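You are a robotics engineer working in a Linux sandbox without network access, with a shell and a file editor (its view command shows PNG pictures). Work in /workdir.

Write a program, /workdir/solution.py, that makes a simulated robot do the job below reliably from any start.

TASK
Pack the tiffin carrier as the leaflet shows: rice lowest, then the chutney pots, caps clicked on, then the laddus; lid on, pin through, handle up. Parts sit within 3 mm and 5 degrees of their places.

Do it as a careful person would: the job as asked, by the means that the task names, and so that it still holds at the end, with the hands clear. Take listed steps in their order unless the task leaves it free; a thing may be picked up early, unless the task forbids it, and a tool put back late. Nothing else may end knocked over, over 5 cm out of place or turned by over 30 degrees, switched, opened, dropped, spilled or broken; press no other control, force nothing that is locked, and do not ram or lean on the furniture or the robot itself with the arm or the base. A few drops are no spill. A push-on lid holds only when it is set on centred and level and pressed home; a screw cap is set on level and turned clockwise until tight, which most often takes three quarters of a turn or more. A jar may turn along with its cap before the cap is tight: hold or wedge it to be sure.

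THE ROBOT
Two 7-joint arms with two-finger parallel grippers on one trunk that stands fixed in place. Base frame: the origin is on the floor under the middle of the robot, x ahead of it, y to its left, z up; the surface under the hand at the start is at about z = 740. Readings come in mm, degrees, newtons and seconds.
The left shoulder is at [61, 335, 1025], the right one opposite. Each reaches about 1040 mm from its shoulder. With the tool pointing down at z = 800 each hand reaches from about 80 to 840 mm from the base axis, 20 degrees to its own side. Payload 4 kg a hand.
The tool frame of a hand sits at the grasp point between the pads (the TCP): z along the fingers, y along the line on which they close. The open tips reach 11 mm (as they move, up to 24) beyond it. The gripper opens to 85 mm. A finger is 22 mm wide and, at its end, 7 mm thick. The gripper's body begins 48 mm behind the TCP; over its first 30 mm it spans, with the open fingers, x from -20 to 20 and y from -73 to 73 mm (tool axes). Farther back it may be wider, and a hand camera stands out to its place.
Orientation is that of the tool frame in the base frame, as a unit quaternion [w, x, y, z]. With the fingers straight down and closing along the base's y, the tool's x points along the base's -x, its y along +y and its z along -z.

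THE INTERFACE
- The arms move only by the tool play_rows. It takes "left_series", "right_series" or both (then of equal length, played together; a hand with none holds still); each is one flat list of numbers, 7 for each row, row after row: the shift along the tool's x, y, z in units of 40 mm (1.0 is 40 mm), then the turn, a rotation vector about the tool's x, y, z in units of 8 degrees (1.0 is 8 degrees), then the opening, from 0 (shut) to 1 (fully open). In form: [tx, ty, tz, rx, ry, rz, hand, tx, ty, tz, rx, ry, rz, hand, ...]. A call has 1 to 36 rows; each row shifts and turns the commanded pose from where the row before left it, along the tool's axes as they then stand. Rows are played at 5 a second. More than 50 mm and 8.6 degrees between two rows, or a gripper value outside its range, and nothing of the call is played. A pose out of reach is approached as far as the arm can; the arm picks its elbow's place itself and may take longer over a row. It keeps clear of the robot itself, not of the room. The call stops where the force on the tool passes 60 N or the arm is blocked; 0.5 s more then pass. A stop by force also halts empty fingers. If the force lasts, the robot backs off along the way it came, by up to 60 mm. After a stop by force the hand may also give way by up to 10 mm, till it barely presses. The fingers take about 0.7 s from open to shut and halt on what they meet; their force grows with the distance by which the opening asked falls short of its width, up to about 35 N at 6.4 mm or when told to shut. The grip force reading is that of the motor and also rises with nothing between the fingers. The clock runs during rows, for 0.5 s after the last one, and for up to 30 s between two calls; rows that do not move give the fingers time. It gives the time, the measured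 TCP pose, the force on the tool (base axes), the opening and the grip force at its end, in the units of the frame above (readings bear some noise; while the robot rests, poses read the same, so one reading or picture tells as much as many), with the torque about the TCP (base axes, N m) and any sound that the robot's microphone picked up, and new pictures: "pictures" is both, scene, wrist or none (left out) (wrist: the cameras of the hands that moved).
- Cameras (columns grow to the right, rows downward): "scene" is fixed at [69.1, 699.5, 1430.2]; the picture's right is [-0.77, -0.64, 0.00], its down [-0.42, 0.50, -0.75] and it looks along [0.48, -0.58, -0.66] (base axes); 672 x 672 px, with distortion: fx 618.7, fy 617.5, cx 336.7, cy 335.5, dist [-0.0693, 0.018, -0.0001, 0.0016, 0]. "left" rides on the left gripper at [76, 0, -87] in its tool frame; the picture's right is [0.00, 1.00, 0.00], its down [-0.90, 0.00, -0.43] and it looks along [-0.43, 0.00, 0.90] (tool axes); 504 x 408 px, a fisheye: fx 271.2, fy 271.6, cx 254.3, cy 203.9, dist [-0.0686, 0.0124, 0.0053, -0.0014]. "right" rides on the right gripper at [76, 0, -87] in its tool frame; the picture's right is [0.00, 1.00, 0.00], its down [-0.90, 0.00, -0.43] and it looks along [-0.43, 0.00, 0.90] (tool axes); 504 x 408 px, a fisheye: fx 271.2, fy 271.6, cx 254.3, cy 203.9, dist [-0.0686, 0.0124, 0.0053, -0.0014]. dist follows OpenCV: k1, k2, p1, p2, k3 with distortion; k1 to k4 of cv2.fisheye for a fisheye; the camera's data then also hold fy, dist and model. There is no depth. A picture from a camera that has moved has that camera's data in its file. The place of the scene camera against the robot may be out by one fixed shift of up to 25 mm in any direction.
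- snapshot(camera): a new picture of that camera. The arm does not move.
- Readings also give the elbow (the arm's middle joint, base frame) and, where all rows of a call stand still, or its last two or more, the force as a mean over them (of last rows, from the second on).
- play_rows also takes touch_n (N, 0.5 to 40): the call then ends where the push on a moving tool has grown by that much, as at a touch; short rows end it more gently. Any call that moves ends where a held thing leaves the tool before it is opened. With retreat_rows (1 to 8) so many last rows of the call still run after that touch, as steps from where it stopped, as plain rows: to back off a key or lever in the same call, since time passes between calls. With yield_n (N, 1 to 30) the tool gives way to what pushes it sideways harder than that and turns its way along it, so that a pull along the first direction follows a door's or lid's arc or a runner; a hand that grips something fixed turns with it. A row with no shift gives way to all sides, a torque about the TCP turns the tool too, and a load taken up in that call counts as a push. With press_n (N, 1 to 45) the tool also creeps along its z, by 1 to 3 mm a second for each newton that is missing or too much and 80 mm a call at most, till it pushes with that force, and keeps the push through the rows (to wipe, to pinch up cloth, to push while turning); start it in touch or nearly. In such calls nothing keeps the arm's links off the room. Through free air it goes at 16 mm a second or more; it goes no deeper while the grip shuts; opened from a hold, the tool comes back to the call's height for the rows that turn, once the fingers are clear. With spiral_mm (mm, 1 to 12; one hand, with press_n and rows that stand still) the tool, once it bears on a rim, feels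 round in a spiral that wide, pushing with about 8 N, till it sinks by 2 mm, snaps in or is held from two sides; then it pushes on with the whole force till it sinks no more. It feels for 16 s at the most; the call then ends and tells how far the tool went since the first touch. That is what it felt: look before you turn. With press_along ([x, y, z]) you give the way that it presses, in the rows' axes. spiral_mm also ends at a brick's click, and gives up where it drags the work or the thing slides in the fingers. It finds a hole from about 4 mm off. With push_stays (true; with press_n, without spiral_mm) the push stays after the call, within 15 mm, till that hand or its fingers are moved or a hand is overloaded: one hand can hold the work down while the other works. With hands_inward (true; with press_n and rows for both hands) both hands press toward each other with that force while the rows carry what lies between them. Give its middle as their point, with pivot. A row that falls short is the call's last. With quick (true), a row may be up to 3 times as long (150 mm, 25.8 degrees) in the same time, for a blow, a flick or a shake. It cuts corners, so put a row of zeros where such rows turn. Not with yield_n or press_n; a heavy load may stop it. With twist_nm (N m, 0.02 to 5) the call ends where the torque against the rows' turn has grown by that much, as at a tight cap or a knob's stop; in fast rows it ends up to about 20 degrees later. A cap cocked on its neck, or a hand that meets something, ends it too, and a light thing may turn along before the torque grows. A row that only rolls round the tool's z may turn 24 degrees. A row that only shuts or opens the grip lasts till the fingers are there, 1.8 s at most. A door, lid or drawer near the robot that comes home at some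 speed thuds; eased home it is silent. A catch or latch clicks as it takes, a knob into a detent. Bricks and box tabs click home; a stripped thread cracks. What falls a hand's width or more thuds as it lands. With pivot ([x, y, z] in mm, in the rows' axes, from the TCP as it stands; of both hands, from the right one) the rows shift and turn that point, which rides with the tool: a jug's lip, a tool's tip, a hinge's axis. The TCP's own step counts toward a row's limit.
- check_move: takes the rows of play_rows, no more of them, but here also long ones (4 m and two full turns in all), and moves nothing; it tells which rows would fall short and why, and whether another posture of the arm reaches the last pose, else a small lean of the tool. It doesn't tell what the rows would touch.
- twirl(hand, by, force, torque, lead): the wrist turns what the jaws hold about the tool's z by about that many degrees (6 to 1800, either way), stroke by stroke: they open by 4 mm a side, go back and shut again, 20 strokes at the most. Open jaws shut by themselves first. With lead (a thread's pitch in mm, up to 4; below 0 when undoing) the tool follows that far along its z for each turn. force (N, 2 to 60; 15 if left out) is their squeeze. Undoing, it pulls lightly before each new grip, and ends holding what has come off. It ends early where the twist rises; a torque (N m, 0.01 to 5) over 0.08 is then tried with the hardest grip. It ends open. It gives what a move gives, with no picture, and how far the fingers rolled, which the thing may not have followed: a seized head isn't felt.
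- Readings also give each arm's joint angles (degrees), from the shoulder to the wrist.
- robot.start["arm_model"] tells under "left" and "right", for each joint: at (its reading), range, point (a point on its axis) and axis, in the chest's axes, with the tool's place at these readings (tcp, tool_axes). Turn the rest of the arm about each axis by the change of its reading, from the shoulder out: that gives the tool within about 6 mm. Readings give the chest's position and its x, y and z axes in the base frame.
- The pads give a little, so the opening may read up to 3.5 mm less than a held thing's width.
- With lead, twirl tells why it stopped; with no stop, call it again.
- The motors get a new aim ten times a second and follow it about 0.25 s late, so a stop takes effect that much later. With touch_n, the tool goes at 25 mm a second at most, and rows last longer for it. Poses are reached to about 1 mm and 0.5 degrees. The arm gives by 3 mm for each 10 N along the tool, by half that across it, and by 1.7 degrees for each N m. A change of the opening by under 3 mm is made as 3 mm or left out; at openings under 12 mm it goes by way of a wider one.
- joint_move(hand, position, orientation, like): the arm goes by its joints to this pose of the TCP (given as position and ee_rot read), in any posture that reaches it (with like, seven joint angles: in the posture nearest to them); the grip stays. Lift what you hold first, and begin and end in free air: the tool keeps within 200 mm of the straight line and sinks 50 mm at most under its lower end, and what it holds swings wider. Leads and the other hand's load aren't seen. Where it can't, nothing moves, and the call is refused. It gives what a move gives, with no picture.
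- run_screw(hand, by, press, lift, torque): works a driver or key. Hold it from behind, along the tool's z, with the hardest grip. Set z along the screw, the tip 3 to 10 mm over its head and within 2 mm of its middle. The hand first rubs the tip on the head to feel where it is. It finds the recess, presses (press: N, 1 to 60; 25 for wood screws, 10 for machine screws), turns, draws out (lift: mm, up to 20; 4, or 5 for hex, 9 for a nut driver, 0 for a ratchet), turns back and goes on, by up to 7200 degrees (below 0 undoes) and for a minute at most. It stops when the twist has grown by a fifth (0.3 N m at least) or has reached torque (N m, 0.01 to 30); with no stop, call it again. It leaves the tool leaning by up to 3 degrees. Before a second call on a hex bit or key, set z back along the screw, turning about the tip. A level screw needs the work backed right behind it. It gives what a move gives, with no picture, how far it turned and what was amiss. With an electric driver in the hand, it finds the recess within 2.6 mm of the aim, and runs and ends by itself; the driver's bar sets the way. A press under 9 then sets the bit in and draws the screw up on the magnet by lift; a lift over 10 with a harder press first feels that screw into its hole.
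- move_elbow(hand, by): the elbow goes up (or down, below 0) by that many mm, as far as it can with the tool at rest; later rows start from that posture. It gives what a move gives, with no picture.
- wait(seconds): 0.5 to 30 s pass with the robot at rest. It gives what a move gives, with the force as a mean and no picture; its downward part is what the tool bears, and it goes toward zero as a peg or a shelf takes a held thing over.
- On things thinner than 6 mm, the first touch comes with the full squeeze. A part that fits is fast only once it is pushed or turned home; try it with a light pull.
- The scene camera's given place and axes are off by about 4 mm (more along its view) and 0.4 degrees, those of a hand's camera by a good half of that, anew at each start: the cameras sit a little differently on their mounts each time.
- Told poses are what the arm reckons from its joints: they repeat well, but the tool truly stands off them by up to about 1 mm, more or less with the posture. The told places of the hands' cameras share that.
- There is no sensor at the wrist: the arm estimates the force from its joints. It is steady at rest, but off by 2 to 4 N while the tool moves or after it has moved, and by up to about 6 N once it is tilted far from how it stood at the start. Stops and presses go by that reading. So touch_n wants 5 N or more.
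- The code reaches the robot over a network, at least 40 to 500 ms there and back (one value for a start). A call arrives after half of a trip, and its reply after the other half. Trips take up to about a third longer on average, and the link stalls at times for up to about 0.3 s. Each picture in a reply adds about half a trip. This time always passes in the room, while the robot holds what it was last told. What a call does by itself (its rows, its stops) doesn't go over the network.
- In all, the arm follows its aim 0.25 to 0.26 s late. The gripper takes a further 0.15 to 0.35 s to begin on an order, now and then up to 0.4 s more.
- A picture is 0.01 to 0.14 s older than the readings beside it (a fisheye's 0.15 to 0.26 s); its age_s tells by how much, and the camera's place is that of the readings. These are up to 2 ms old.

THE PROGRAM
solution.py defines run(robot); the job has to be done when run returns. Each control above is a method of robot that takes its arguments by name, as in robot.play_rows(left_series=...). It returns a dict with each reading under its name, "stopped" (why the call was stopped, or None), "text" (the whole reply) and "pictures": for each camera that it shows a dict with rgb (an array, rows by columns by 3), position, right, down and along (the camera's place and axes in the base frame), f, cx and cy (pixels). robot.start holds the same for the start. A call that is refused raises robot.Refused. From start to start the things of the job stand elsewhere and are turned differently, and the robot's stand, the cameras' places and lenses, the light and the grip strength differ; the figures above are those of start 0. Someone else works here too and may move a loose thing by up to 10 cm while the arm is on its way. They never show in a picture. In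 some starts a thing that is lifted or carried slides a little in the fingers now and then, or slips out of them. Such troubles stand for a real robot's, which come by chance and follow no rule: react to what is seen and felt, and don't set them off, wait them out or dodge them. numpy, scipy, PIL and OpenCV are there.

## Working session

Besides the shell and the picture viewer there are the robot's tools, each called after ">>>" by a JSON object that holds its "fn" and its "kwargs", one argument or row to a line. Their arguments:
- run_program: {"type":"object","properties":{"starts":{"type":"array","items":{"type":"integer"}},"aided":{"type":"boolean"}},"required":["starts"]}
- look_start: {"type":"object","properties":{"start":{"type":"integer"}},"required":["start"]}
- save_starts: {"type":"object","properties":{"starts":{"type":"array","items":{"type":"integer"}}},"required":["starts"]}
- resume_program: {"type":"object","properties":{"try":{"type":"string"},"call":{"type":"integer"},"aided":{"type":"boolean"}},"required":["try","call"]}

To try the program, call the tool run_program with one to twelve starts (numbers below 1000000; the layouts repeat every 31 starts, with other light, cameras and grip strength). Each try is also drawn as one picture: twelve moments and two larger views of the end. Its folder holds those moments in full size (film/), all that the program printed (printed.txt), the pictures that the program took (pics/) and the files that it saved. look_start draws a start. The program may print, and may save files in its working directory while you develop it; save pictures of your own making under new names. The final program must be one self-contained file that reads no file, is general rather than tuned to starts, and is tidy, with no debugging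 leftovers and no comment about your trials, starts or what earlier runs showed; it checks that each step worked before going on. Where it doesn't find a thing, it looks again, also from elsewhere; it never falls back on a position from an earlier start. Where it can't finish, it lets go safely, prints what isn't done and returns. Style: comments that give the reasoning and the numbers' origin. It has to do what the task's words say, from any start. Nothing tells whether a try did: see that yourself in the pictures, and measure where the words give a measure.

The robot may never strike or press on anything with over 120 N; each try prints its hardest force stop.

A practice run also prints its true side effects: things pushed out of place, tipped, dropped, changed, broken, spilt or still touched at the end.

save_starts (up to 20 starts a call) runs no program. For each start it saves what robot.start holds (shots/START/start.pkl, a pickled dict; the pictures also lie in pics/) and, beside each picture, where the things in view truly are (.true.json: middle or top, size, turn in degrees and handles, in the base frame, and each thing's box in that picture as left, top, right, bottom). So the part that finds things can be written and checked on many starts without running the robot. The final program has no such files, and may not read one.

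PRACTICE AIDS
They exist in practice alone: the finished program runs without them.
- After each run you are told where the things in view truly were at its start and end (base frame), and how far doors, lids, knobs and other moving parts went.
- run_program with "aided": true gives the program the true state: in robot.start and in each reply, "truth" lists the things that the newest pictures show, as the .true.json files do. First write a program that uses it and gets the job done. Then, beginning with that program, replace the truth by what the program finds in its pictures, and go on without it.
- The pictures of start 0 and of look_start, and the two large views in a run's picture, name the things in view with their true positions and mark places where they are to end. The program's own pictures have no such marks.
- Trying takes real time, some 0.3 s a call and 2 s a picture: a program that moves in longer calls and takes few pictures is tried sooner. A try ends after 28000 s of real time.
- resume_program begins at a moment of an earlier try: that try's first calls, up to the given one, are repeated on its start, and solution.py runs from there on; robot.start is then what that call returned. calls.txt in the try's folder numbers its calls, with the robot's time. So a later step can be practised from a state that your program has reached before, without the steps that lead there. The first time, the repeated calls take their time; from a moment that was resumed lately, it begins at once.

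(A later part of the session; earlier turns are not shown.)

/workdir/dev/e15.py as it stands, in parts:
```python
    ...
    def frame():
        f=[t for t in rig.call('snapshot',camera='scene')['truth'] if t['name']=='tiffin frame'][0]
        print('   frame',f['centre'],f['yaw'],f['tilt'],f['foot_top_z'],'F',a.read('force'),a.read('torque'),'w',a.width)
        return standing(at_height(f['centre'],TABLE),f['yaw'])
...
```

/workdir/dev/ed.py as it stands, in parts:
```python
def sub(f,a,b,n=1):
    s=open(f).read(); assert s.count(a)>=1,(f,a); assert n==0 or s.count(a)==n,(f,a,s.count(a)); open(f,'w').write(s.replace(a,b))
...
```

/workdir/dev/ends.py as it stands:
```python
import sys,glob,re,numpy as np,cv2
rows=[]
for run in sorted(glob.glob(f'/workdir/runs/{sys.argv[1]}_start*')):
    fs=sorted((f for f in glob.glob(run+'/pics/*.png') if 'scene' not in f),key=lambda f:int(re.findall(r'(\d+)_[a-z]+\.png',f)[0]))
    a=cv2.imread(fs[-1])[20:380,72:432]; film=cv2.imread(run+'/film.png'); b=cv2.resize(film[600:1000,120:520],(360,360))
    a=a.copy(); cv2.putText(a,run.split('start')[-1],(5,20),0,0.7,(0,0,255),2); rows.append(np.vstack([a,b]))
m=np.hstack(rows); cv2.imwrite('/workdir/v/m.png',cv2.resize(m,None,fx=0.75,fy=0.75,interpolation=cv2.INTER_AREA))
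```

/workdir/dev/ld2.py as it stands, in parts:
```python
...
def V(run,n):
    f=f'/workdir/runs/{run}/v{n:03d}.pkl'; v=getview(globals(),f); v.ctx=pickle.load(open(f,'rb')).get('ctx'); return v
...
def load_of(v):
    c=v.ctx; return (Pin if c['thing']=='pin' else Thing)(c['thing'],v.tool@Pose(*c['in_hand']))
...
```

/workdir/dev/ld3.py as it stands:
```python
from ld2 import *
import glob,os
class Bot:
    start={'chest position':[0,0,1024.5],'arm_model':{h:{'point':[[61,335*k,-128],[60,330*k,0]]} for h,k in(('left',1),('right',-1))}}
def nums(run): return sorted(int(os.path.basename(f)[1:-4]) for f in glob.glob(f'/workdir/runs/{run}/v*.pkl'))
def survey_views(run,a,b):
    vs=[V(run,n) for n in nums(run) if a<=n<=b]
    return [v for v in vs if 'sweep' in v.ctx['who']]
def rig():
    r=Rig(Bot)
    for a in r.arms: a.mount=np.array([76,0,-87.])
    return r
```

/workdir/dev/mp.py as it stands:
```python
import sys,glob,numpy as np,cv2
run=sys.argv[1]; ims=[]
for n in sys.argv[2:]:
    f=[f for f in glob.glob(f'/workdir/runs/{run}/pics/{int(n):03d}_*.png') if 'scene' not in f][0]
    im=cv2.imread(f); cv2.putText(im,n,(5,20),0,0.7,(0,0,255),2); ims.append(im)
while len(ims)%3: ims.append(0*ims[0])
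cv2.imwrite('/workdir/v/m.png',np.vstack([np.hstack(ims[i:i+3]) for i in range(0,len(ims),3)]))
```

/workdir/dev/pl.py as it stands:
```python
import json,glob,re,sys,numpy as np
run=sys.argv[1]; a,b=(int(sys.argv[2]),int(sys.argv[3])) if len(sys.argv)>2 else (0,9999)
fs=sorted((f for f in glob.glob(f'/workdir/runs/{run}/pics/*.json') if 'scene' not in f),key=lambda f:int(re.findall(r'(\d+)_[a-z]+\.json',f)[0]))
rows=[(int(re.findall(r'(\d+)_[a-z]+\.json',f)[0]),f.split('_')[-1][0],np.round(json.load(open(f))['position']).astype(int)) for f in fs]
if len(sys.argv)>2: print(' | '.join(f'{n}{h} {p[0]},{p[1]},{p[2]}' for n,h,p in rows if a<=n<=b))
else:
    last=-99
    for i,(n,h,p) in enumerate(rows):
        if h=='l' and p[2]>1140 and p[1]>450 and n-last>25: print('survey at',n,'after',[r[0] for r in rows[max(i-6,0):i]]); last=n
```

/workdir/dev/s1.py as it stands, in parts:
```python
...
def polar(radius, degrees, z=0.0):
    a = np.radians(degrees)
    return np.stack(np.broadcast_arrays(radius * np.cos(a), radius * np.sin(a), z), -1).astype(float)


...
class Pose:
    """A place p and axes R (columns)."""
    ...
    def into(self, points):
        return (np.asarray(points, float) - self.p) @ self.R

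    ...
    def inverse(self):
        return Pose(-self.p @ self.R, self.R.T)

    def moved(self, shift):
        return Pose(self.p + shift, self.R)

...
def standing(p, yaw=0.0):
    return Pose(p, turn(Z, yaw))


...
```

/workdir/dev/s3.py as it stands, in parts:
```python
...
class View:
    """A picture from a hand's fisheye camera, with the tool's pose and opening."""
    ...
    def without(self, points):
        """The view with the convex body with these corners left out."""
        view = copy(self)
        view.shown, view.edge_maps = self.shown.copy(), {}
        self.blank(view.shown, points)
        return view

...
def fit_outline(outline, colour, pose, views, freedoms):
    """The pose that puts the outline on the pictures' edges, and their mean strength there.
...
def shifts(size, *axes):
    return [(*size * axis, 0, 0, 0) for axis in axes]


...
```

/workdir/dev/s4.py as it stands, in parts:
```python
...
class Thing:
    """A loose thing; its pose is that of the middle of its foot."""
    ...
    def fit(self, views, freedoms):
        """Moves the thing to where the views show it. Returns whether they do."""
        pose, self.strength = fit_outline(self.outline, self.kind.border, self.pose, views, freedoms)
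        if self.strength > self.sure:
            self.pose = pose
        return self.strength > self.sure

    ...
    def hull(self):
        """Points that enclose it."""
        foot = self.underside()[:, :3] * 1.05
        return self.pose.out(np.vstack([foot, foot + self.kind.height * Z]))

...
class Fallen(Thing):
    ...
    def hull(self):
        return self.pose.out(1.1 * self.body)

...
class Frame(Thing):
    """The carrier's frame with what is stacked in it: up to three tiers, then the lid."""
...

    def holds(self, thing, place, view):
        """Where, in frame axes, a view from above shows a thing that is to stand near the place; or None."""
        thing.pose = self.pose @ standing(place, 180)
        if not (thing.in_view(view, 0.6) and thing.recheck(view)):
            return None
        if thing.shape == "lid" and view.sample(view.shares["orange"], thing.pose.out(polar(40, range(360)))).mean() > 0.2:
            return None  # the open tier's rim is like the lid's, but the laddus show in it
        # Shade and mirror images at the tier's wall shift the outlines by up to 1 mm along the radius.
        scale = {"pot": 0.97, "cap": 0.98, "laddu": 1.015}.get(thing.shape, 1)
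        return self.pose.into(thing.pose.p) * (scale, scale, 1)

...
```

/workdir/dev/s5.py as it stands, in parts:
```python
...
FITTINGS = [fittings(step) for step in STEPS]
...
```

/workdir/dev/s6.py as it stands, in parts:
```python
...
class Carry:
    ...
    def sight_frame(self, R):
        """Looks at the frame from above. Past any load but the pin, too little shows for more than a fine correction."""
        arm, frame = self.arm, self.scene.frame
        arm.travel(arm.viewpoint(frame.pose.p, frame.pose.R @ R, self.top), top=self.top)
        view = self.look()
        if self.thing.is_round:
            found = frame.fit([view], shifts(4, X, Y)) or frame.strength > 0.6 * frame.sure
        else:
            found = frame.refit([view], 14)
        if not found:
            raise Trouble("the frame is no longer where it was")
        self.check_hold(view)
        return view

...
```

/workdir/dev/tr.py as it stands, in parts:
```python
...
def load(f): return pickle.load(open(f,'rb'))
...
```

```bash
cd /workdir/dev; cat ld2.py | head -40; cat dbg.py | head -80; sed -n '/^def fit_outline/,/^def shifts/p' s3.py; sed -n '/^def evidence/,/^def fit_outline/p' s3.py; grep -n "^SURE" s*.py | head -3
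```

```text
from t9 import *
use(globals(),'s2.py','s5.py','s6.py')
def V(run,n):
    f=f'/workdir/runs/{run}/v{n:03d}.pkl'; v=getview(globals(),f); v.ctx=pickle.load(open(f,'rb')).get('ctx'); return v
def tfind(v,name,near):
    return min((t for t in v.truth if t['name']==NAME.get(name,name)),key=lambda t:np.linalg.norm(np.array(t['centre'])-near),default=None)
def tframe(v,stacked):
    t=tfind(v,'frame',0*Z); return Frame('frame',standing(at_height(t['centre'],TABLE),t['yaw']),stacked)
def load_of(v):
    c=v.ctx; return (Pin if c['thing']=='pin' else Thing)(c['thing'],v.tool@Pose(*c['in_hand']))
def hide(v,th):
    foot=th.underside()[:,:3]*1.05; v.hide(th.pose.out(np.vstack([foot,foot+th.kind.height*Z])))
def show(v,things,s=2,mask=True):
    im=bgr(v,s)
    if mask: im=np.uint8(im*(0.55+0.45*cv2.resize(v.shown,None,fx=s,fy=s))[...,None])
    for th,col in zip(things,((0,0,255),(0,255,255),(255,0,255),(255,255,0))*4): dots(im,v,contour(th.outline,th.pose,v.camera.p)[0],s,col,1 if s>1.4 else 0)
    return im


# ======================= DEV ONLY
import pickle,time,traceback
np.set_printoptions(precision=1,suppress=True,linewidth=200)
_N=[0]; _J=[None]; _T0=time.time()
def _w(*a):
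    with open('dev.txt','a') as f: print(f"#{_N[0]}",*a,file=f)
_call=Rig.call
def _logged(self,control,**a):
    r=_call(self,control,**a); _N[0]+=1
    with open('log.txt','a') as f:
        h=[k[:-7] for k in a if k.endswith('series')]+[a.get('hand',a.get('camera'))]
        o='left' if h[0]=='right' else 'right'
        f.write(f"#{_N[0]} {control} { {k:(v if not k.endswith('series') else len(v)//7) for k,v in a.items()} }\n"+' | '.join(l for l in r['text'].split('\n') if not l.startswith((o,'chest')) and 'elbow:' not in l and 'joints allow' not in l)+'\n')
    if control!='snapshot':
        x=[l for l in r['text'].split('\n') if not l.startswith(('left_','right_','clock','chest')) and 'as was asked' not in l and 'joints allow' not in l and not(control=='move_elbow' and 'out of reach' in l)]
        if x: _w('TEXT',x)
    return r
Rig.call=_logged
_look=Arm.look
def _l(self):
    v=_look(self); v.tag=_N[0]; v.truth=self.rig.reading.get('truth')
    p=dict(self.rig.reading['pictures'][self.name]); j=_J[0]; c=j and j.carry
    ctx=dict(done=len(j.packed),frame=j.scene and (j.scene.frame.pose.p,j.scene.frame.pose.R,j.scene.frame.stacked),thing=c and c.thing.name,pose=c and (c.thing.pose.p,c.thing.pose.R),
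             in_hand=c and c.in_hand and (c.in_hand.p,c.in_hand.R),who=[f.name for f in traceback.extract_stack()[-5:-1]]) if j else {}
    pickle.dump(dict(pic=p,p=v.tool.p,R=v.tool.R,w=v.width,err=self.mount_error,mount=self.mount,hand=self.name,truth=v.truth,ctx=ctx),open(f'v{_N[0]:03d}.pkl','wb'))
    return v
Arm.look=_l
_NAME={'frame':'tiffin frame','tier':'tiffin tier','lid':'tiffin lid','cap':'blue pot cap','pin':'locking pin','red pot':'chutney pot','green pot':'chutney pot','white pot':'chutney pot'}
def _mid(th): return th.pose.p if isinstance(th,Fallen) else th.pose.out((91.5,0,0)) if th.name=='pin' else th.pose.out(Z*{'frame':103.5,'laddu':19,'cap':5.5}.get(th.shape,th.kind.height/2))
def _err(th,T):
    c=_mid(th); t=min((t for t in T or [] if t['name']==_NAME.get(th.name,th.name)),key=lambda t:np.linalg.norm(t['centre']-c),default=None)
    if t is None: return '-'
    s=f"e{c-t['centre']}"
    if th.name=='frame': s+=f"/{wrap(th.pose.yaw-t['yaw']):.1f}d"
    if th.name=='pin': s+=f"/{wrap(th.pose.yaw+180-t['yaw']):.1f}d"
    elif t.get('tilt'): s+=f" tilt{t['tilt']}"
    return s
_fit=Thing.fit
def _f(self,views,fr):
    p=self.pose; ok=_fit(self,views,fr)
    if not isinstance(self,Fallen) and len(views)==1 and not any(f.name=='check_around' for f in traceback.extract_stack()) or (len(views)==1 and not ok):
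        _w(f"  fit {self.name} h{views[0].tool.p[2]-TABLE:.0f} s{self.strength:.2f} d{self.pose.p-p.p}",_err(self,getattr(views[0],'truth',None)),'' if ok else 'FAIL')
    return ok
Thing.fit=_f
def _wrap(cls,name,after=None):
    g=getattr(cls,name)
    def h(self,*a,**k):
        rig=_J[0].rig
        if not after: _w(name,getattr(getattr(self,'thing',None),'name',''),f"t={rig.reading['clock']:.0f}")
        r=g(self,*a,**k)
        if after: _w('  '+name,after(self,a,r))
        return r
    setattr(cls,name,h)
for _n in('leave','pack','thread','nudge'): _wrap(Carry,_n)
for _n in('survey','raise_handle','put_down'): _wrap(Job,_n)
_tk=Carry.reach
def _t(self,action):
    R=(self.source.pose@self.hold.tool).R
    _w('take'+'LOW'*self.low if action.__name__!='turn_upright' else 'TURN',self.thing.name,getattr(self.thing,'tilt',''),self.arm.name,self.source.pose.p[:2],f"lean{angle_between(R[:,2],-Z):.0f}",'slant'*self.source.slant,f"t={self.arm.rig.reading['clock']:.0f} real={time.time()-_T0:.0f}"); _tk(self,getattr(Carry,'close') if action.__name__=='close' else action)
Carry.reach=_t
_wrap(Carry,'close',lambda s,a,r:f"w{s.arm.width} f{s.arm.read('finger_force')} off{s.in_hand.p-s.hold.tool.inverse().p}")
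_wrap(Carry,'set_down',lambda s,a,r:f"{s.arm.pose.p-a[0].p} {'' if r else 'EARLY'}")
_wrap(Frame,'tipping',lambda s,a,r:f"{r:.1f} F{_J[0].active.read('force')@s.pose.R} pin {_pinrel(a[0].truth,s)}")
_wrap(Frame,'find_handle',lambda s,a,r:f"{s.raised}")
def _pinrel(T,fr):
    p=[t for t in T or [] if t['name']=='locking pin']; F=[t for t in T or [] if t['name']=='tiffin frame']
    if not p: return ''
    if F: P=standing(at_height(F[0]['centre'],TABLE),F[0]['yaw'])
    else: P=fr.pose
    return f"{P.into(p[0]['centre'])} yaw{wrap(p[0]['yaw']-P.yaw):.1f} tilt{p[0].get('tilt')} ftilt{F and F[0].get('tilt')}"
_wrap(Carry,'look',lambda s,a,r:f"load {_err(s.thing,r.truth)} w{s.arm.width} slid{s.slid:.1f}"+(f" head{s.head_end(r)-s.head_end(s.first)}" if s.thing.shape=='pin' else ''))
def _packed(s,a,r):
    T=s.arm.rig.reading.get('truth') or []; F=[t for t in T if t['name']=='tiffin frame']; j=_J[0]
    s.num=s.number
    st=STEPS[s.num]
    if not r: return f'{st.name} NOT SEEN'
    _R[s.num]=f"{st.name[:3]}~{apart(s.seen,st.place):.1f}"
    if not F: return f"seen{(s.seen-st.place)[:2]} {st.name}"
def fit_outline(outline, colour, pose, views, freedoms):
    """The pose that puts the outline on the pictures' edges, and their mean strength there.

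    Each freedom is a move (see `evidence`) as large as may be needed. They
    are tried on ever finer grids; a small cost keeps what isn't seen as it was.
    """
    freedoms = np.array(freedoms, float)
    across = (41, 15, 9, 5, 5)[len(freedoms) - 1]
    grid = np.array(list(product(np.linspace(-1, 1, across), repeat=len(freedoms))))
    lever = np.radians(np.linalg.norm(outline[:, :3], axis=1).mean() / 2)
    reach = np.linalg.norm(freedoms * (1, 1, 1, lever, lever, lever), axis=1).max()
    span, gone = 1.0, np.zeros(len(freedoms))
    while span * reach > 0.25:
        step = 2 * span / (across - 1)
        total, _ = evidence(outline, colour, pose, views, span * grid @ freedoms, 0.5 * step * reach)
        best = span * grid[np.argmax(total - ((gone + span * grid) ** 2).sum(1))]
        move = best @ freedoms
        pose, gone, span = Pose(pose.p + move[:3], turn(move[3:], 1) @ pose.R), gone + best, 1.3 * step
    total, count = evidence(outline, colour, pose, views)
    return pose, total[0] / max(count, len(outline) / 4)


def shifts(size, *axes):
def evidence(outline, colour, pose, views, moves=np.zeros((1, 6)), grain=0.0, hidden_too=False):
    """The summed edge strength along the outline for each move, and how many points are in view.

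    A move is a shift and a turn about the pose's place; `grain` blurs by that many mm.
    """
    total, count = np.zeros(len(moves)), 0
    for v in views:
        points, tangents = contour(outline, pose, v.camera.p)
        pixels = v.project(points)
        seen = (values(v.shown, pixels) > 0.99) | hidden_too
        if not seen.any():
            continue
        points, (x, y) = points[seen], unit(v.project(points + tangents) - pixels)[seen].T
        blur = grain * v.focal[0] / np.linalg.norm(points.mean(0) - v.camera.p)
        moved = points + moves[:, None, :3] + np.cross(np.radians(moves[:, None, 3:]), points - pose.p)
        found = v.sample(v.edges(colour, int(2 ** np.round(np.log2(blur + 1e-6)))), moved)
        total += found[..., 0] @ (y * y - x * x) - found[..., 1] @ (2 * x * y)
        count += len(points)
    return total, count


def fit_outline(outline, colour, pose, views, freedoms):
s4.py:53:SURE = 0.25  # mean edge strength: a true outline has 0.4 to 0.65, a chance one under 0.2
sol33.py:745:SURE = 0.25  # mean edge strength: a true outline has 0.4 to 0.65, a chance one under 0.2
sol_025.py:725:SURE = 0.25  # mean edge strength: a true outline has 0.4 to 0.65, a chance one under 0.2
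```

```bash
cd /workdir/dev; cat > t41.py <<'EOF'
from ld3 import *
import json,sys
def fromjson(run,n,hand,width):
    d=json.load(open(f'/workdir/runs/{run}/pics/{n:03d}_{hand}.json')); d['rgb']=cv2.imread(f'/workdir/runs/{run}/pics/{n:03d}_{hand}.png')[...,::-1]
    C=np.array([d[k] for k in('right','down','along')]).T; M=np.array([[0,1,0],[-.9,0,-.435],[-.435,0,.9]]).T
    u,_,vt=np.linalg.svd(C@M.T); R=u@vt; mount=np.array([76,0,-87.])
    return View(d,Pose(np.array(d['position'])-R@mount,R),width,mount,np.zeros(6))
rng=np.random.default_rng(0)
def scores(v,fr):
    P=fr.pose
    f=lambda P:(fit_outline(fr.outline,None,P,[v],shifts(4,X,Y))[1],fit_outline(fr.rim,None,P,[v],shifts(4,X,Y))[1])
    wrong=np.array([f(P.moved(polar(rng.uniform(20,100),rng.uniform(0,360)))) for _ in range(8)])
    return f(P),wrong
if __name__=='__main__':
  for n in(394,464):
    v=fromjson('040_start387',n,'left',3.5); h=FITTINGS[8][0].hold
    best=None
    for ft in FITTINGS[8]:
        P=v.tool@ft.hold.tool.inverse()
        if P.R[2,2]>0.999 and (v.tool.into(P.p)[1]>0): best=P
    th=Thing('tier',best); v=v.without(th.hull()); t,w=scores(v,Frame('frame',standing(np.array([598,-112,740.]),-88),2)); print(n,np.round(t,2),w.max(0).round(2))
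  rows=[]
  for run in sorted(glob.glob('/workdir/runs/03[567]_*')):
    run=os.path.basename(run)
    for n in nums(run):
        d=pickle.load(open(f'/workdir/runs/{run}/v{n:03d}.pkl','rb')); c=d['ctx']
        if c and 'sight_frame' in c.get('who',[]) and c['thing']!='pin':
            v=V(run,n); v=v.without(load_of(v).hull()); fr=Frame('frame',Pose(*c['frame'][:2]),c['frame'][2])
            t,w=scores(v,fr); rows.append((run,n,c['thing'],fr.stacked,t,w))
  pickle.dump(rows,open('/tmp/rows.pkl','wb'))
  for k in('rice tier','tier','pot','cap','laddu','lid'):
    r=[x for x in rows if x[2].endswith(k) and (k!='tier' or x[2]==k)]; T=np.array([x[4] for x in r]); W=np.vstack([x[5] for x in r])
    print(k,len(r),'true own',np.percentile(T[:,0],(0,10,50)).round(2),'rim',np.percentile(T[:,1],(0,10,50)).round(2),'wrong own',np.percentile(W[:,0],(50,90,99,100)).round(2),'rim',np.percentile(W[:,1],(50,90,99,100)).round(2))
EOF
time python3 t41.py
```

```text
394 [0.1 0.6] [0. 0.]
464 [0.  0.5] [0.  0.2]
rice tier 16 true own [0.4 0.4 0.4] rim [0.5 0.5 0.5] wrong own [0.  0.1 0.1 0.1] rim [0.  0.1 0.1 0.1]
tier 40 true own [0.3 0.3 0.3] rim [0.4 0.4 0.5] wrong own [0.  0.1 0.2 0.2] rim [0.  0.1 0.2 0.3]
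pot 53 true own [0.3 0.3 0.4] rim [0.4 0.4 0.4] wrong own [0.  0.1 0.1 0.2] rim [0.  0.1 0.2 0.2]
cap 54 true own [0.3 0.3 0.4] rim [0.4 0.4 0.4] wrong own [0.  0.1 0.1 0.1] rim [0.  0.1 0.2 0.2]
laddu 68 true own [0.3 0.3 0.4] rim [0.4 0.4 0.5] wrong own [0.  0.1 0.1 0.1] rim [0.  0.1 0.2 0.3]
lid 21 true own [0.2 0.2 0.4] rim [0.3 0.4 0.4] wrong own [0.  0.1 0.2 0.3] rim [0.1 0.1 0.2 0.2]
real	0m55.006s
user	0m25.371s
sys	0m3.673s
```

```bash
cd /workdir/dev; python3 - <<'EOF'
import pickle,numpy as np
rows=pickle.load(open('/tmp/rows.pkl','rb'))
T=np.array([r[4] for r in rows]); W=np.vstack([r[5] for r in rows])
print('weak own',[(r[0],r[1],r[2],np.round(r[4],2)) for r in rows if r[4][0]<0.26])
print('low rims',np.sort(T[:,1])[:6].round(2))
print(len(W),'old fp',(W[:,0]>0.132).sum(),'new fp',[((W[:,0]>0.22)|(W[:,1]>t)).sum() for t in(0.22,0.25,0.28,0.3)])
EOF
```

```text
weak own [('035_start20', 215, 'tier', array([0.26, 0.48])), ('037_start29', 629, 'lid', array([0.19, 0.43])), ('037_start29', 722, 'lid', array([0.18, 0.43])), ('037_start29', 793, 'lid', array([0.18, 0.44])), ('037_start29', 864, 'lid', array([0.18, 0.43])), ('037_start29', 937, 'lid', array([0.18, 0.43])), ('037_start29', 1008, 'lid', array([0.18, 0.43]))]
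low rims [0.33 0.36 0.36 0.36 0.36 0.37]
2016 old fp 24 new fp [np.int64(16), np.int64(7), np.int64(3), np.int64(3)]
```

```bash
cd /workdir/dev; cat > p24.py <<'EOF'
from ed import *
sub('s6.py','''            found = frame.fit([view], shifts(4, X, Y)) or frame.strength > 0.6 * frame.sure
''','''            found = frame.fit([view], shifts(4, X, Y)) or frame.shows_rim(view)
''')
sub('s4.py','''    def holds(self, thing, place, view):''','''    def shows_rim(self, view):
        """Whether its uppermost rim is where it should be, which shows even where a load hides the uprights."""
        return fit_outline(self.rim, None, self.pose, [view], shifts(4, X, Y))[1] > 0.28

    def holds(self, thing, place, view):''')
EOF
python3 p24.py && bash mk2.sh s1.py s2.py s3.py s4.py s5.py s6.py && python3 lint.py; python3 pl.py 040_start310 345 384; python3 pl.py 040_start310 1 135;  python3 pl.py 040_start421
```

```text
undefined set()
unused {'_'}
self attrs set()
lines 2339 long []
347l 732,393,1123 | 352l 731,396,958 | 354l 731,397,896 | 356l 731,397,896 | 360l 523,33,1125 | 369l 587,604,1124 | 374l 586,605,931 | 382l 436,554,1148 | 384l 625,669,1147
8l 451,486,1148 | 10l 653,571,1147 | 13l 670,130,1146 | 15l 461,199,1148 | 18l 547,403,1127 | 22l 546,254,1127 | 27r 450,-487,1149 | 30r 655,-570,1147 | 32r 671,-130,1148 | 35r 460,-200,1148 | 37r 547,-404,1127 | 41r 547,-254,1127 | 46r 476,-525,938 | 49r 583,-563,938 | 52r 604,-449,938 | 60l 428,613,937 | 65l 517,537,938 | 68l 575,639,937 | 74r 396,172,1118 | 79r 396,169,946 | 82r 397,169,885 | 84r 397,169,886 | 87r 541,26,1116 | 92r 442,49,914 | 101r 541,23,1129 | 115r 539,24,1128 | 117r 554,253,1124 | 122r 588,288,957 | 124r 588,287,897 | 126r 588,287,897 | 130r 539,24,1124 | 133r 462,52,975
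survey at 8 after [0, 0]
survey at 95 after [74, 77, 79, 81, 86, 89]
survey at 180 after [155, 163, 165, 167, 169, 178]
survey at 249 after [225, 231, 234, 239, 241, 243]
survey at 465 after [431, 447, 449, 453, 456, 458]
survey at 724 after [705, 708, 712, 714, 716, 722]
```

```bash
cd /workdir/dev; sed -n 358,372p ../runs/040_start310/calls.txt | tr '\n' ';'; ls ../runs/040_start310/pics | grep -E "^3[5-7].*png" | tr '\n' ' '; python3 mp.py 040_start310 356 360 369; sed -n '/^def fittings/,/^def handle_grasp/p' s5.py; sed -n '/^def table_holds/,/^def fittings/p' s5.py
```

```text
358 877.4 s snapshot;359 882.1 s play_rows;360 882.2 s snapshot;361 889.0 s play_rows;362 890.9 s move_elbow;363 891.0 s snapshot;364 895.6 s play_rows;365 897.7 s joint_move;366 905.5 s play_rows;367 906.7 s play_rows;368 906.8 s snapshot;369 914.5 s play_rows;370 914.5 s snapshot;371 922.2 s play_rows;372 922.3 s snapshot;352_left.png 354_left.png 356_left.png 360_left.png 369_left.png 374_left.png def fittings(step):
    """The ways to bring the step's thing to its place, the roomiest first.

    They were found by testing the hand's shape against the frame, the tier
    and the neighbours; each leaves 3 mm or more. Fingers close along the
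    tier's wall, and the wrist leans to the middle to miss the uprights.
    """
    shape, slot = step.name.split()[-1], heading(step.place)
    if shape == "pin":
        # The lean keeps the hand behind the head and off the upright.
        entry = (UPRIGHT_X + 14 + PIN_TIP - step.place[0]) * X
        return [Fitting(pin_hold(Pin("pin", Pin.lying(Z, 0)), -4, 0, 30), standing(step.place, 180), entry)]
    if shape == "tier":
        # Held on the side away from the handle, with the camera towards one upright or the other.
        ways = [(90 + side * (90 - yaw), lean, side) for side in (-1, 1)
                for yaw, lean in ((12, 0), (-8, -15), (-15, -25), (22, 15), (-28, -35), (25, 25))]
    elif shape == "lid":
        ways = [(yaw, lean, 1) for lean in (0, -15, -25, -35) for yaw in range(0, 360, 45)]
    elif shape == "laddu":
        skew = -8 * np.sign(step.place[0] * step.place[1])
        ways = [(slot + 180 + skew / 2, -20, 1), (slot + 180 + skew, -11, 1), (slot + skew, 11, 1)]
    elif step.place[1] > 0:
        ways = [(slot, 6, 1), (slot + 180, -15, 1), (slot + 180, -25, 1)]
    else:
        ways = [(slot + 180, lean, 1) for lean in (-15, -10, -22)]
    return [Fitting(round_hold(step.name, lean, side), standing(step.place, yaw), (FRAME_TOP + 10 - step.place[2]) * Z)
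            for yaw, lean, side in ways]


FITTINGS = [fittings(step) for step in STEPS]


def fitting_ease(arm, frame_pose, fitting):
    tool = fitting.place @ fitting.hold.tool
    return min(arm.ease(frame_pose @ tool), arm.ease(frame_pose @ tool.moved(fitting.entry)))


def handle_grasp(frame_pose, R, raised):
def table_holds(thing):
    """Holds for moving a thing about on the table, the surest first."""
    shape = thing.shape
    if isinstance(thing, Fallen):
        # It may lie anyhow in a tier, where there is little room, so a wide sample of holds is tried.
        sample = np.random.default_rng().uniform((0, -35, -8, 4, 7), (360, 25, 8, 9, 18), (1000, 5))
        return filter(None, (stray_hold(thing, *way) for way in chain(product((0, 180, 90, 270), (0, -15)), sample)))
    if shape == "frame":
        # An upright's faces are pinched beside the handle's hinge.
        point, *sizes = GRIPS[shape]
        return [make_hold(np.add(np.multiply(point, (x, 1, 1)), 0.2 * lean * Y), turn(X, lean) @ pointing_down(yaw), *sizes)
                for lean in (0, 20) for x in (1, -1) for yaw in (90, 270)]
    if shape == "pin":
        # A pin that lies far off and across the arm can only be reached with a roll, which the head is too low for.
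        ways = [way for way in product((0, 30, 75, 120), (0, 15, -15, 28, -28, 40, -40), (0, 10, -10, 20, -20))
                if way[0] or not way[2]]
        ways.sort(key=lambda way: way[0] / 3 + abs(way[1]) / 2 + 2 * abs(way[2]))
        return [pin_hold(thing, along, yaw, lean, roll) for along, lean, roll in ways for yaw in (0, 180)]
    return [round_hold(thing.name, lean, side) for lean in (0, -15, -25, 15, -35, 25, -42)
            for side in ((1, -1) if shape == "tier" else (1,))]


def strokes(stand):
    """Pairs of tool poses between which the hand turns a fallen thing from one way of resting to the next.

    Near the table the hand can lean from -50 to 40 degrees. What lies upside
    down needs all of that; otherwise, after 60 degrees a thing falls the rest.
    """
    thing, p, across = stand.thing, stand.pose.p, stand.pose.R[:, 1]
    tilt, yaw = thing.tilt, heading(across) - 90
    while tilt:
        rest = min(rest for rest in thing.rests if rest >= tilt - 90)
        by = min(tilt - rest, 90 if thing.tilt == 180 else 60)
        before, after = (Fallen(thing.name, p, yaw, t).at(p, yaw) for t in (tilt, tilt - by))
        R = turn(across, by / 2) @ stand.pose.R @ stand.hold.tool.R
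        # Leaning pads reach 16 mm below their middle, which is kept 17 mm from a face that is down.
        pads = before.out(max(17 - thing.half, 0) * (-Z if rest else Z))
        start = tips_at(pads + PAD * R[:, 2], R, stand.hold.width)
        yield start, after @ before.inverse() @ start
        tilt = rest


def fittings(step):
```

View /workdir/v/m.png

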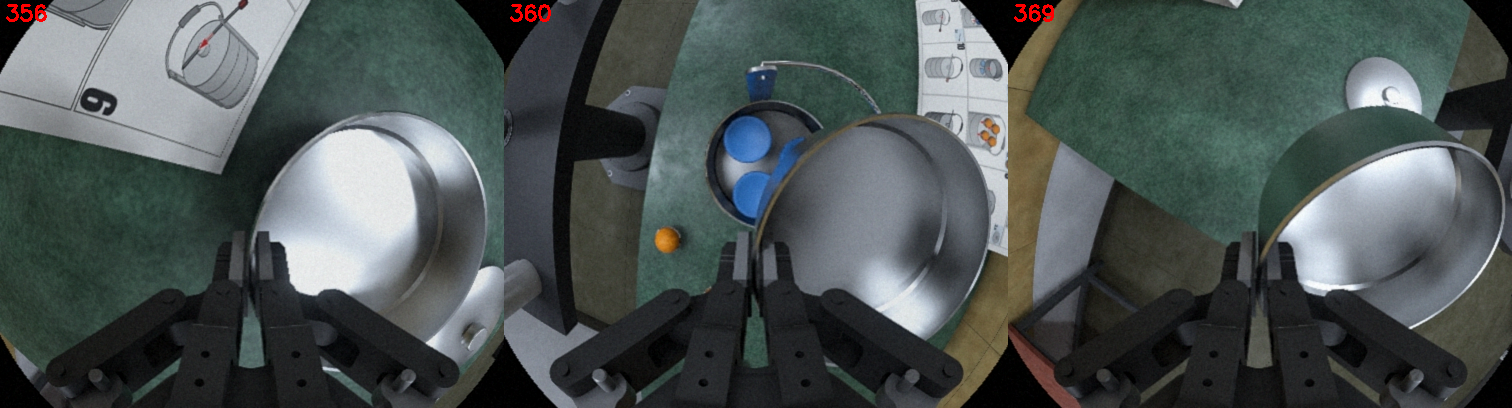

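>>> {"fn": "run_program", "kwargs": {
  "starts": [522,528,568,602,642,681]
}}

```text
start 522: the program ran to its end; ended at 2163 s after 831 calls; force stops 0; side effects: none; picture: runs/041_start522/film.png
truly, at the start (base frame, mm): tiffin frame middle [558.0, -83.0, 843.0], turned 127.0 degrees; rice tier middle [485.0, 143.0, 767.0], turned -87.0 degrees; tiffin tier middle [655.0, 136.0, 767.0], turned -87.0 degrees; tiffin tier middle [658.0, 345.0, 767.0], turned -67.0 degrees; chutney pot middle [711.0, -399.0, 755.0], turned 153.0 degrees; chutney pot middle [598.0, -577.0, 755.0], turned 111.0 degrees; chutney pot middle [406.0, -397.0, 755.0], turned -39.0 degrees; laddu middle [599.0, -251.0, 759.0], turned 43.0 degrees; laddu middle [756.0, -22.0, 759.0], turned 33.0 degrees; laddu middle [565.0, -388.0, 759.0], turned -89.0 degrees; laddu middle [452.0, -275.0, 759.0], turned 121.0 degrees; tiffin lid middle [467.0, 330.0, 755.0], turned -89.0 degrees; locking pin middle [850.0, -175.0, 746.0], turned 113.0 degrees; blue pot cap middle [403.0, -133.0, 745.0], turned -102.0 degrees; blue pot cap middle [525.0, -282.0, 745.0], turned 83.0 degrees; blue pot cap middle [510.0, -498.0, 745.0], turned 151.0 degrees
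truly, at the end (base frame, mm): tiffin frame middle [558.0, -82.0, 843.0], turned -83.0 degrees; rice tier middle [559.0, -83.0, 770.0], turned -159.0 degrees; tiffin tier middle [559.0, -83.0, 820.0], turned -113.0 degrees; tiffin tier middle [558.0, -83.0, 870.0], turned 132.0 degrees; tiffin lid middle [557.0, -82.0, 908.0], turned -27.0 degrees; locking pin middle [557.0, -82.0, 927.0], turned -82.0 degrees
the left arm was stopped in row 6 (left hand): the held thing left the tool
the left arm was stopped in row 9 (left hand): the held thing left the tool

start 528: the program ran to its end; ended at 1608 s after 598 calls; force stops 0; side effects: none; picture: runs/041_start528/film.png
truly, at the start (base frame, mm): tiffin frame middle [573.0, -39.0, 843.0], turned -93.0 degrees; rice tier middle [515.0, 140.0, 767.0], turned 180.0 degrees; tiffin tier middle [769.0, 151.0, 767.0], turned -77.0 degrees; tiffin tier middle [704.0, 408.0, 767.0], turned -95.0 degrees; chutney pot middle [447.0, -38.0, 755.0], turned -170.0 degrees; chutney pot middle [567.0, -329.0, 755.0], turned 81.0 degrees; chutney pot middle [524.0, -451.0, 755.0], turned 95.0 degrees; laddu middle [725.0, -98.0, 759.0], turned 90.0 degrees; laddu middle [670.0, -533.0, 759.0], turned -157.0 degrees; laddu middle [523.0, -168.0, 759.0], turned -15.0 degrees; laddu middle [740.0, -433.0, 759.0], turned -172.0 degrees; tiffin lid middle [502.0, 398.0, 755.0], turned -149.0 degrees; locking pin middle [747.0, -317.0, 746.0], turned 42.0 degrees; blue pot cap middle [608.0, -172.0, 745.0], turned -42.0 degrees; blue pot cap middle [510.0, -249.0, 745.0], turned -107.0 degrees; blue pot cap middle [427.0, -416.0, 745.0], turned 75.0 degrees
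truly, at the end (base frame, mm): tiffin frame middle [602.0, -9.0, 843.0], turned -84.0 degrees; rice tier middle [602.0, -9.0, 770.0], turned 117.0 degrees; tiffin tier middle [602.0, -9.0, 870.0], turned -41.0 degrees; tiffin tier middle [603.0, -8.0, 820.0], turned -11.0 degrees; tiffin lid middle [602.0, -8.0, 908.0], turned -88.0 degrees; locking pin middle [601.0, -10.0, 927.0], turned -84.0 degrees

start 568: the program ran to its end; ended at 1800 s after 705 calls; force stops 0; side effects: none; picture: runs/041_start568/film.png
truly, at the start (base frame, mm): tiffin frame middle [489.0, -414.0, 843.0], turned -134.0 degrees; rice tier middle [560.0, -253.0, 767.0], turned -138.0 degrees; tiffin tier middle [717.0, -372.0, 767.0], turned -133.0 degrees; tiffin tier middle [849.0, -227.0, 767.0], turned -130.0 degrees; chutney pot middle [380.0, -650.0, 755.0], turned -13.0 degrees; chutney pot middle [292.0, -418.0, 755.0], turned -48.0 degrees; chutney pot middle [460.0, -597.0, 755.0], turned -34.0 degrees; laddu middle [630.0, -497.0, 759.0], turned 35.0 degrees; laddu middle [376.0, -358.0, 759.0], turned 167.0 degrees; laddu middle [279.0, -600.0, 759.0], turned -54.0 degrees; laddu middle [208.0, -534.0, 759.0], turned 101.0 degrees; tiffin lid middle [702.0, -129.0, 755.0], turned -131.0 degrees; locking pin middle [552.0, -804.0, 750.0], turned 129.0 degrees; blue pot cap middle [393.0, -521.0, 745.0], turned 132.0 degrees; blue pot cap middle [280.0, -789.0, 745.0], turned -145.0 degrees; blue pot cap middle [191.0, -663.0, 745.0], turned 16.0 degrees
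truly, at the end (base frame, mm): tiffin frame middle [509.0, -429.0, 843.0], turned 116.0 degrees; rice tier middle [510.0, -428.0, 771.0], turned -104.0 degrees; tiffin tier middle [511.0, -429.0, 820.0], turned -159.0 degrees; tiffin tier middle [510.0, -428.0, 870.0], turned 110.0 degrees; tiffin lid middle [510.0, -429.0, 908.0], turned 21.0 degrees; locking pin middle [510.0, -428.0, 927.0], turned 117.0 degrees; tiffin handle middle [511.0, -428.0, 1025.0], turned to 1.5 degrees (shut -100.0, open 0.0); pin rest middle [497.0, -746.0, 752.0], turned -110.0 degrees
truly, parts that move: tiffin handle turns from -100 (shut) to 0 (open) degrees: 1.5 at the start, 1.5 to 1.5 on the way, 1.5 at the end
the tier is no longer where it was
the right arm was stopped in row 6 (right hand): the held thing left the tool

start 602: the program ran to its end; ended at 1795 s after 666 calls; force stops 0; side effects: none; picture: runs/041_start602/film.png
truly, at the start (base frame, mm): tiffin frame middle [568.0, -50.0, 843.0], turned -90.0 degrees; rice tier middle [441.0, 138.0, 767.0], turned 41.0 degrees; tiffin tier middle [633.0, 146.0, 767.0], turned -86.0 degrees; tiffin tier middle [649.0, 322.0, 767.0], turned -84.0 degrees; chutney pot middle [555.0, -266.0, 755.0], turned 95.0 degrees; chutney pot middle [456.0, -443.0, 755.0], turned 40.0 degrees; chutney pot middle [451.0, -205.0, 755.0], turned -137.0 degrees; laddu middle [579.0, -175.0, 759.0], turned 115.0 degrees; laddu middle [682.0, -141.0, 759.0], turned 143.0 degrees; laddu middle [723.0, -70.0, 759.0], turned -177.0 degrees; laddu middle [472.0, -305.0, 759.0], turned 56.0 degrees; tiffin lid middle [454.0, 402.0, 755.0], turned 36.0 degrees; locking pin middle [887.0, -222.0, 754.0],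 turned 143.0 degrees; blue pot cap middle [834.0, -210.0, 745.0], turned 150.0 degrees; blue pot cap middle [785.0, -429.0, 745.0], turned 115.0 degrees; blue pot cap middle [596.0, -401.0, 745.0], turned -143.0 degrees
truly, at the end (base frame, mm): tiffin frame middle [557.0, -40.0, 843.0], turned -80.0 degrees; rice tier middle [558.0, -40.0, 770.0], turned -28.0 degrees; tiffin tier middle [558.0, -40.0, 820.0], turned -97.0 degrees; tiffin tier middle [558.0, -40.0, 870.0], turned 64.0 degrees; tiffin lid middle [557.0, -40.0, 908.0], turned 100.0 degrees; locking pin middle [557.0, -40.0, 927.0], turned -80.0 degrees
the pin is no longer where it was

start 642: the program ran to its end; ended at 2131 s after 764 calls; force stops 0; side effects: none; picture: runs/041_start642/film.png
truly, at the start (base frame, mm): tiffin frame middle [559.0, -74.0, 843.0], turned 176.0 degrees; rice tier middle [477.0, 135.0, 767.0], turned -74.0 degrees; tiffin tier middle [657.0, 145.0, 767.0], turned -96.0 degrees; tiffin tier middle [652.0, 329.0, 767.0], turned -83.0 degrees; chutney pot middle [424.0, -48.0, 755.0], turned -117.0 degrees; chutney pot middle [461.0, -562.0, 755.0], turned 169.0 degrees; chutney pot middle [514.0, -402.0, 755.0], turned -105.0 degrees; laddu middle [592.0, -242.0, 759.0], turned -90.0 degrees; laddu middle [740.0, -59.0, 759.0], turned -100.0 degrees; laddu middle [737.0, -131.0, 759.0], turned 105.0 degrees; laddu middle [660.0, -530.0, 759.0], turned 22.0 degrees; tiffin lid middle [474.0, 344.0, 755.0], turned -89.0 degrees; locking pin middle [789.0, -448.0, 757.0], turned -175.0 degrees; blue pot cap middle [487.0, -202.0, 745.0], turned 127.0 degrees; blue pot cap middle [543.0, -566.0, 745.0], turned 63.0 degrees; blue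 pot cap middle [768.0, -432.0, 746.0], turned -101.0 degrees
truly, at the end (base frame, mm): tiffin frame middle [571.0, -68.0, 843.0], turned -85.0 degrees; rice tier middle [571.0, -69.0, 770.0], turned 128.0 degrees; tiffin tier middle [572.0, -67.0, 820.0], turned -125.0 degrees; tiffin tier middle [571.0, -68.0, 870.0], turned 49.0 degrees; tiffin lid middle [571.0, -66.0, 908.0], turned -30.0 degrees; locking pin middle [571.0, -67.0, 927.0], turned -85.0 degrees
truly, parts that move: tiffin handle turns from -100 (shut) to 0 (open) degrees: -100 at the start, -100 to -0.8 on the way, -0.8 at the end
the right arm was stopped in row 6 (right hand): the held thing left the tool
something is in the way of the tier

start 681: the program ran to its end; ended at 2287 s after 865 calls; force stops 0; side effects: none; picture: runs/041_start681/film.png
truly, at the start (base frame, mm): tiffin frame middle [568.0, 50.0, 843.0], turned -90.0 degrees; rice tier middle [474.0, 219.0, 767.0], turned -93.0 degrees; tiffin tier middle [710.0, 234.0, 767.0], turned -74.0 degrees; tiffin tier middle [675.0, 419.0, 767.0], turned -81.0 degrees; chutney pot middle [724.0, 101.0, 755.0], turned 77.0 degrees; chutney pot middle [458.0, -127.0, 755.0], turned 19.0 degrees; chutney pot middle [554.0, -161.0, 755.0], turned 129.0 degrees; laddu middle [435.0, -310.0, 759.0], turned 40.0 degrees; laddu middle [443.0, -388.0, 759.0], turned -52.0 degrees; laddu middle [672.0, -251.0, 759.0], turned 60.0 degrees; laddu middle [573.0, -355.0, 759.0], turned -87.0 degrees; tiffin lid middle [449.0, 407.0, 755.0], turned -141.0 degrees; locking pin middle [881.0, -195.0, 746.0], turned 96.0 degrees; blue pot cap middle [443.0, 62.0, 745.0], turned -142.0 degrees; blue pot cap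 middle [531.0, -262.0, 745.0], turned -144.0 degrees; blue pot cap middle [672.0, -397.0, 745.0], turned 127.0 degrees
truly, at the end (base frame, mm): tiffin frame middle [600.0, 5.0, 843.0], turned -79.0 degrees; rice tier middle [600.0, 5.0, 771.0], turned -173.0 degrees; tiffin tier middle [601.0, 5.0, 870.0], turned 14.0 degrees; tiffin tier middle [601.0, 6.0, 820.0], turned 18.0 degrees; tiffin lid middle [601.0, 6.0, 908.0], turned -76.0 degrees; locking pin middle [895.0, -194.0, 746.0], turned 95.0 degrees
truly, parts that move: tiffin handle turns from -100 (shut) to 0 (open) degrees: -100 at the start, -100 to -100 on the way, -100 at the end
the fingers missed the pin
the pin can't be brought to its place
the pin can't be brought to its place
the pin can't be brought to its place
the pin can't be brought to its place
the pin can't be brought to its place
the pin can't be brought to its place
the pin can't be brought to its place
the pin can't be brought to its place
the pin can't be brought to its place
Not done: pin, handle
```

```bash
cd /workdir/dev; python3 pl.py 041_start681; python3 ends.py 041; cp /workdir/v/m.png /workdir/v/e.png; sed -n '/^class Pin/,/^class TableMap/p' s4.py
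```

```text
survey at 8 after [0, 0]
survey at 594 after [565, 568, 575, 580, 584, 586]
survey at 633 after [616, 618, 621, 625, 627, 631]
survey at 670 after [653, 655, 657, 660, 664, 666]
survey at 707 after [690, 692, 694, 697, 701, 703]
survey at 747 after [729, 731, 734, 738, 740, 744]
survey at 783 after [766, 768, 770, 773, 777, 779]
survey at 820 after [803, 805, 807, 810, 814, 816]
survey at 859 after [842, 844, 847, 851, 853, 857]
survey at 896 after [879, 881, 883, 886, 890, 892]
class Pin(Thing):
    """The locking pin, which may lie flat or with one end up on something."""

    is_round = False

    @staticmethod
    def lying(p, yaw, slope=PIN_SLOPE, z=PIN_HEAD):
        return Pose(at_height(p, TABLE + z), turn(Z, yaw) @ turn(Y, slope))

    def at(self, p, yaw):
        return self.lying(p, yaw)

    @property
    def is_flat(self):
        return np.all(self.pose.out([0 * X, PIN_TIP * X])[:, 2] - TABLE < (PIN_HEAD + 3, 7))

    def refit(self, views, by):
        return self.fit(views, shifts(by, X, Y) + turns(0.5 * by, Z))

    def recheck(self, view):
        """In the frame the shaft's edges don't tell how far in it is; the end of the head's red top does."""
        top = self.pose.out(level_grid((-24, -3), (8, 3), 0.25, PIN_HEAD - 1.5))  # it hangs 1.5 mm low in the holes
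        red = view.sample(view.shares["red"], top).mean(1)
        end = np.argmax(red > red.max() / 2) * 0.25 - 24 - 1  # the head's dark edge takes 1 mm
        self.pose = self.pose.moved((end + 12.5) * self.pose.R[:, 0])
        return red.max() > 0.3 and self.still_there(view)

    def locate(self, views):
        self.best_of([self.lying(self.pose.p, yaw, s, 14) for yaw in range(0, 360, 2) for s in (3, -4)], views)
        for size in (8, 3):
            freedoms = shifts(size, X, Y, Z) + turns(size / 2, Z, self.pose.R[:, 1])
            self.pose = fit_outline(self.outline, None, self.pose, views, freedoms)[0]
        if self.is_flat:
            self.pose = self.lying(self.pose.p, self.pose.yaw)
        return self.refit(views, 3)

    def posts(self):
        line = self.pose.out(np.outer(np.arange(-6, PIN_TIP, 6), X))
        thick = np.where(np.arange(len(line))[:, None] < 3, PIN_HEAD + 1, 3)
        return np.hstack([line + thick * Z, thick])

    def underside(self):
        return np.array([(x, 0, 0, PIN_HEAD if x < 12 else 2.5) for x in np.arange(-6, PIN_TIP, 6)])


class TableMap:
```

View /workdir/v/e.png

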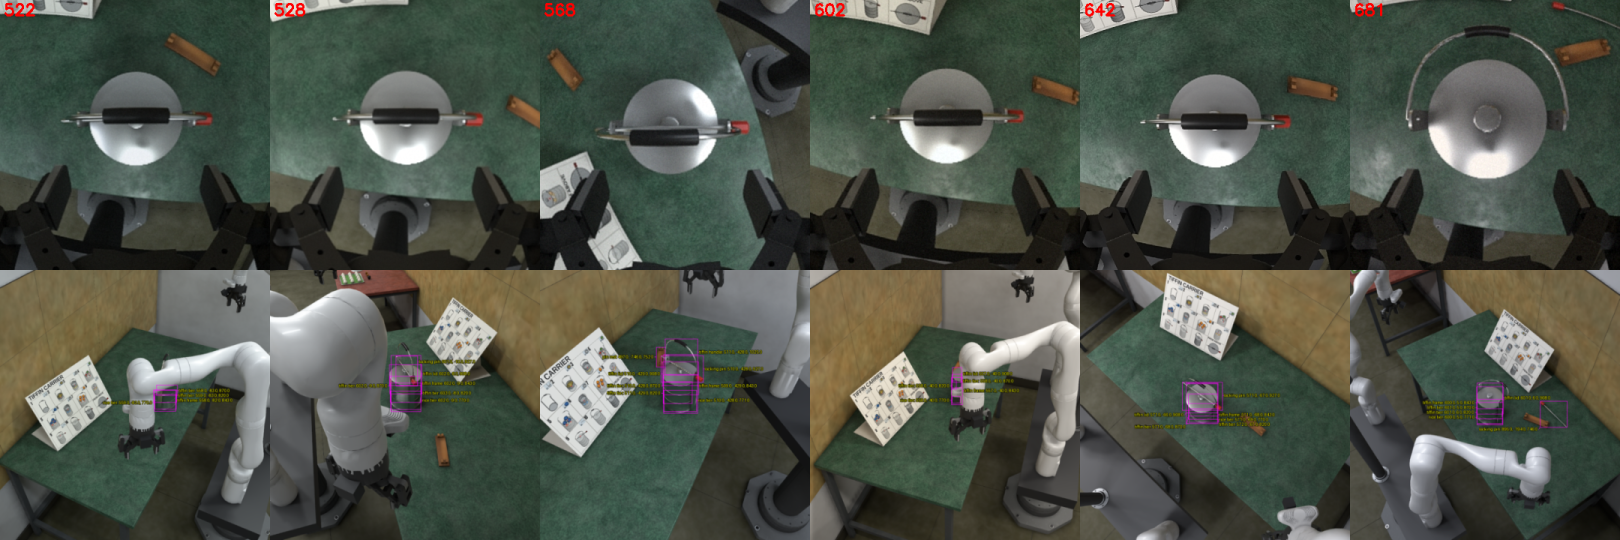

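```bash
cd /workdir/dev; python3 pl.py 041_start681 555 596; python3 mp.py 041_start681 575 580 584 586
```

```text
558l 511,452,928 | 560l 512,452,868 | 562l 512,452,868 | 565l 579,24,1108 | 568l 587,80,1045 | 575l 601,3,1127 | 580r 771,-161,1132 | 584r 838,-152,910 | 586r 840,-152,850 | 594l 437,557,1148 | 596l 625,671,1146
```

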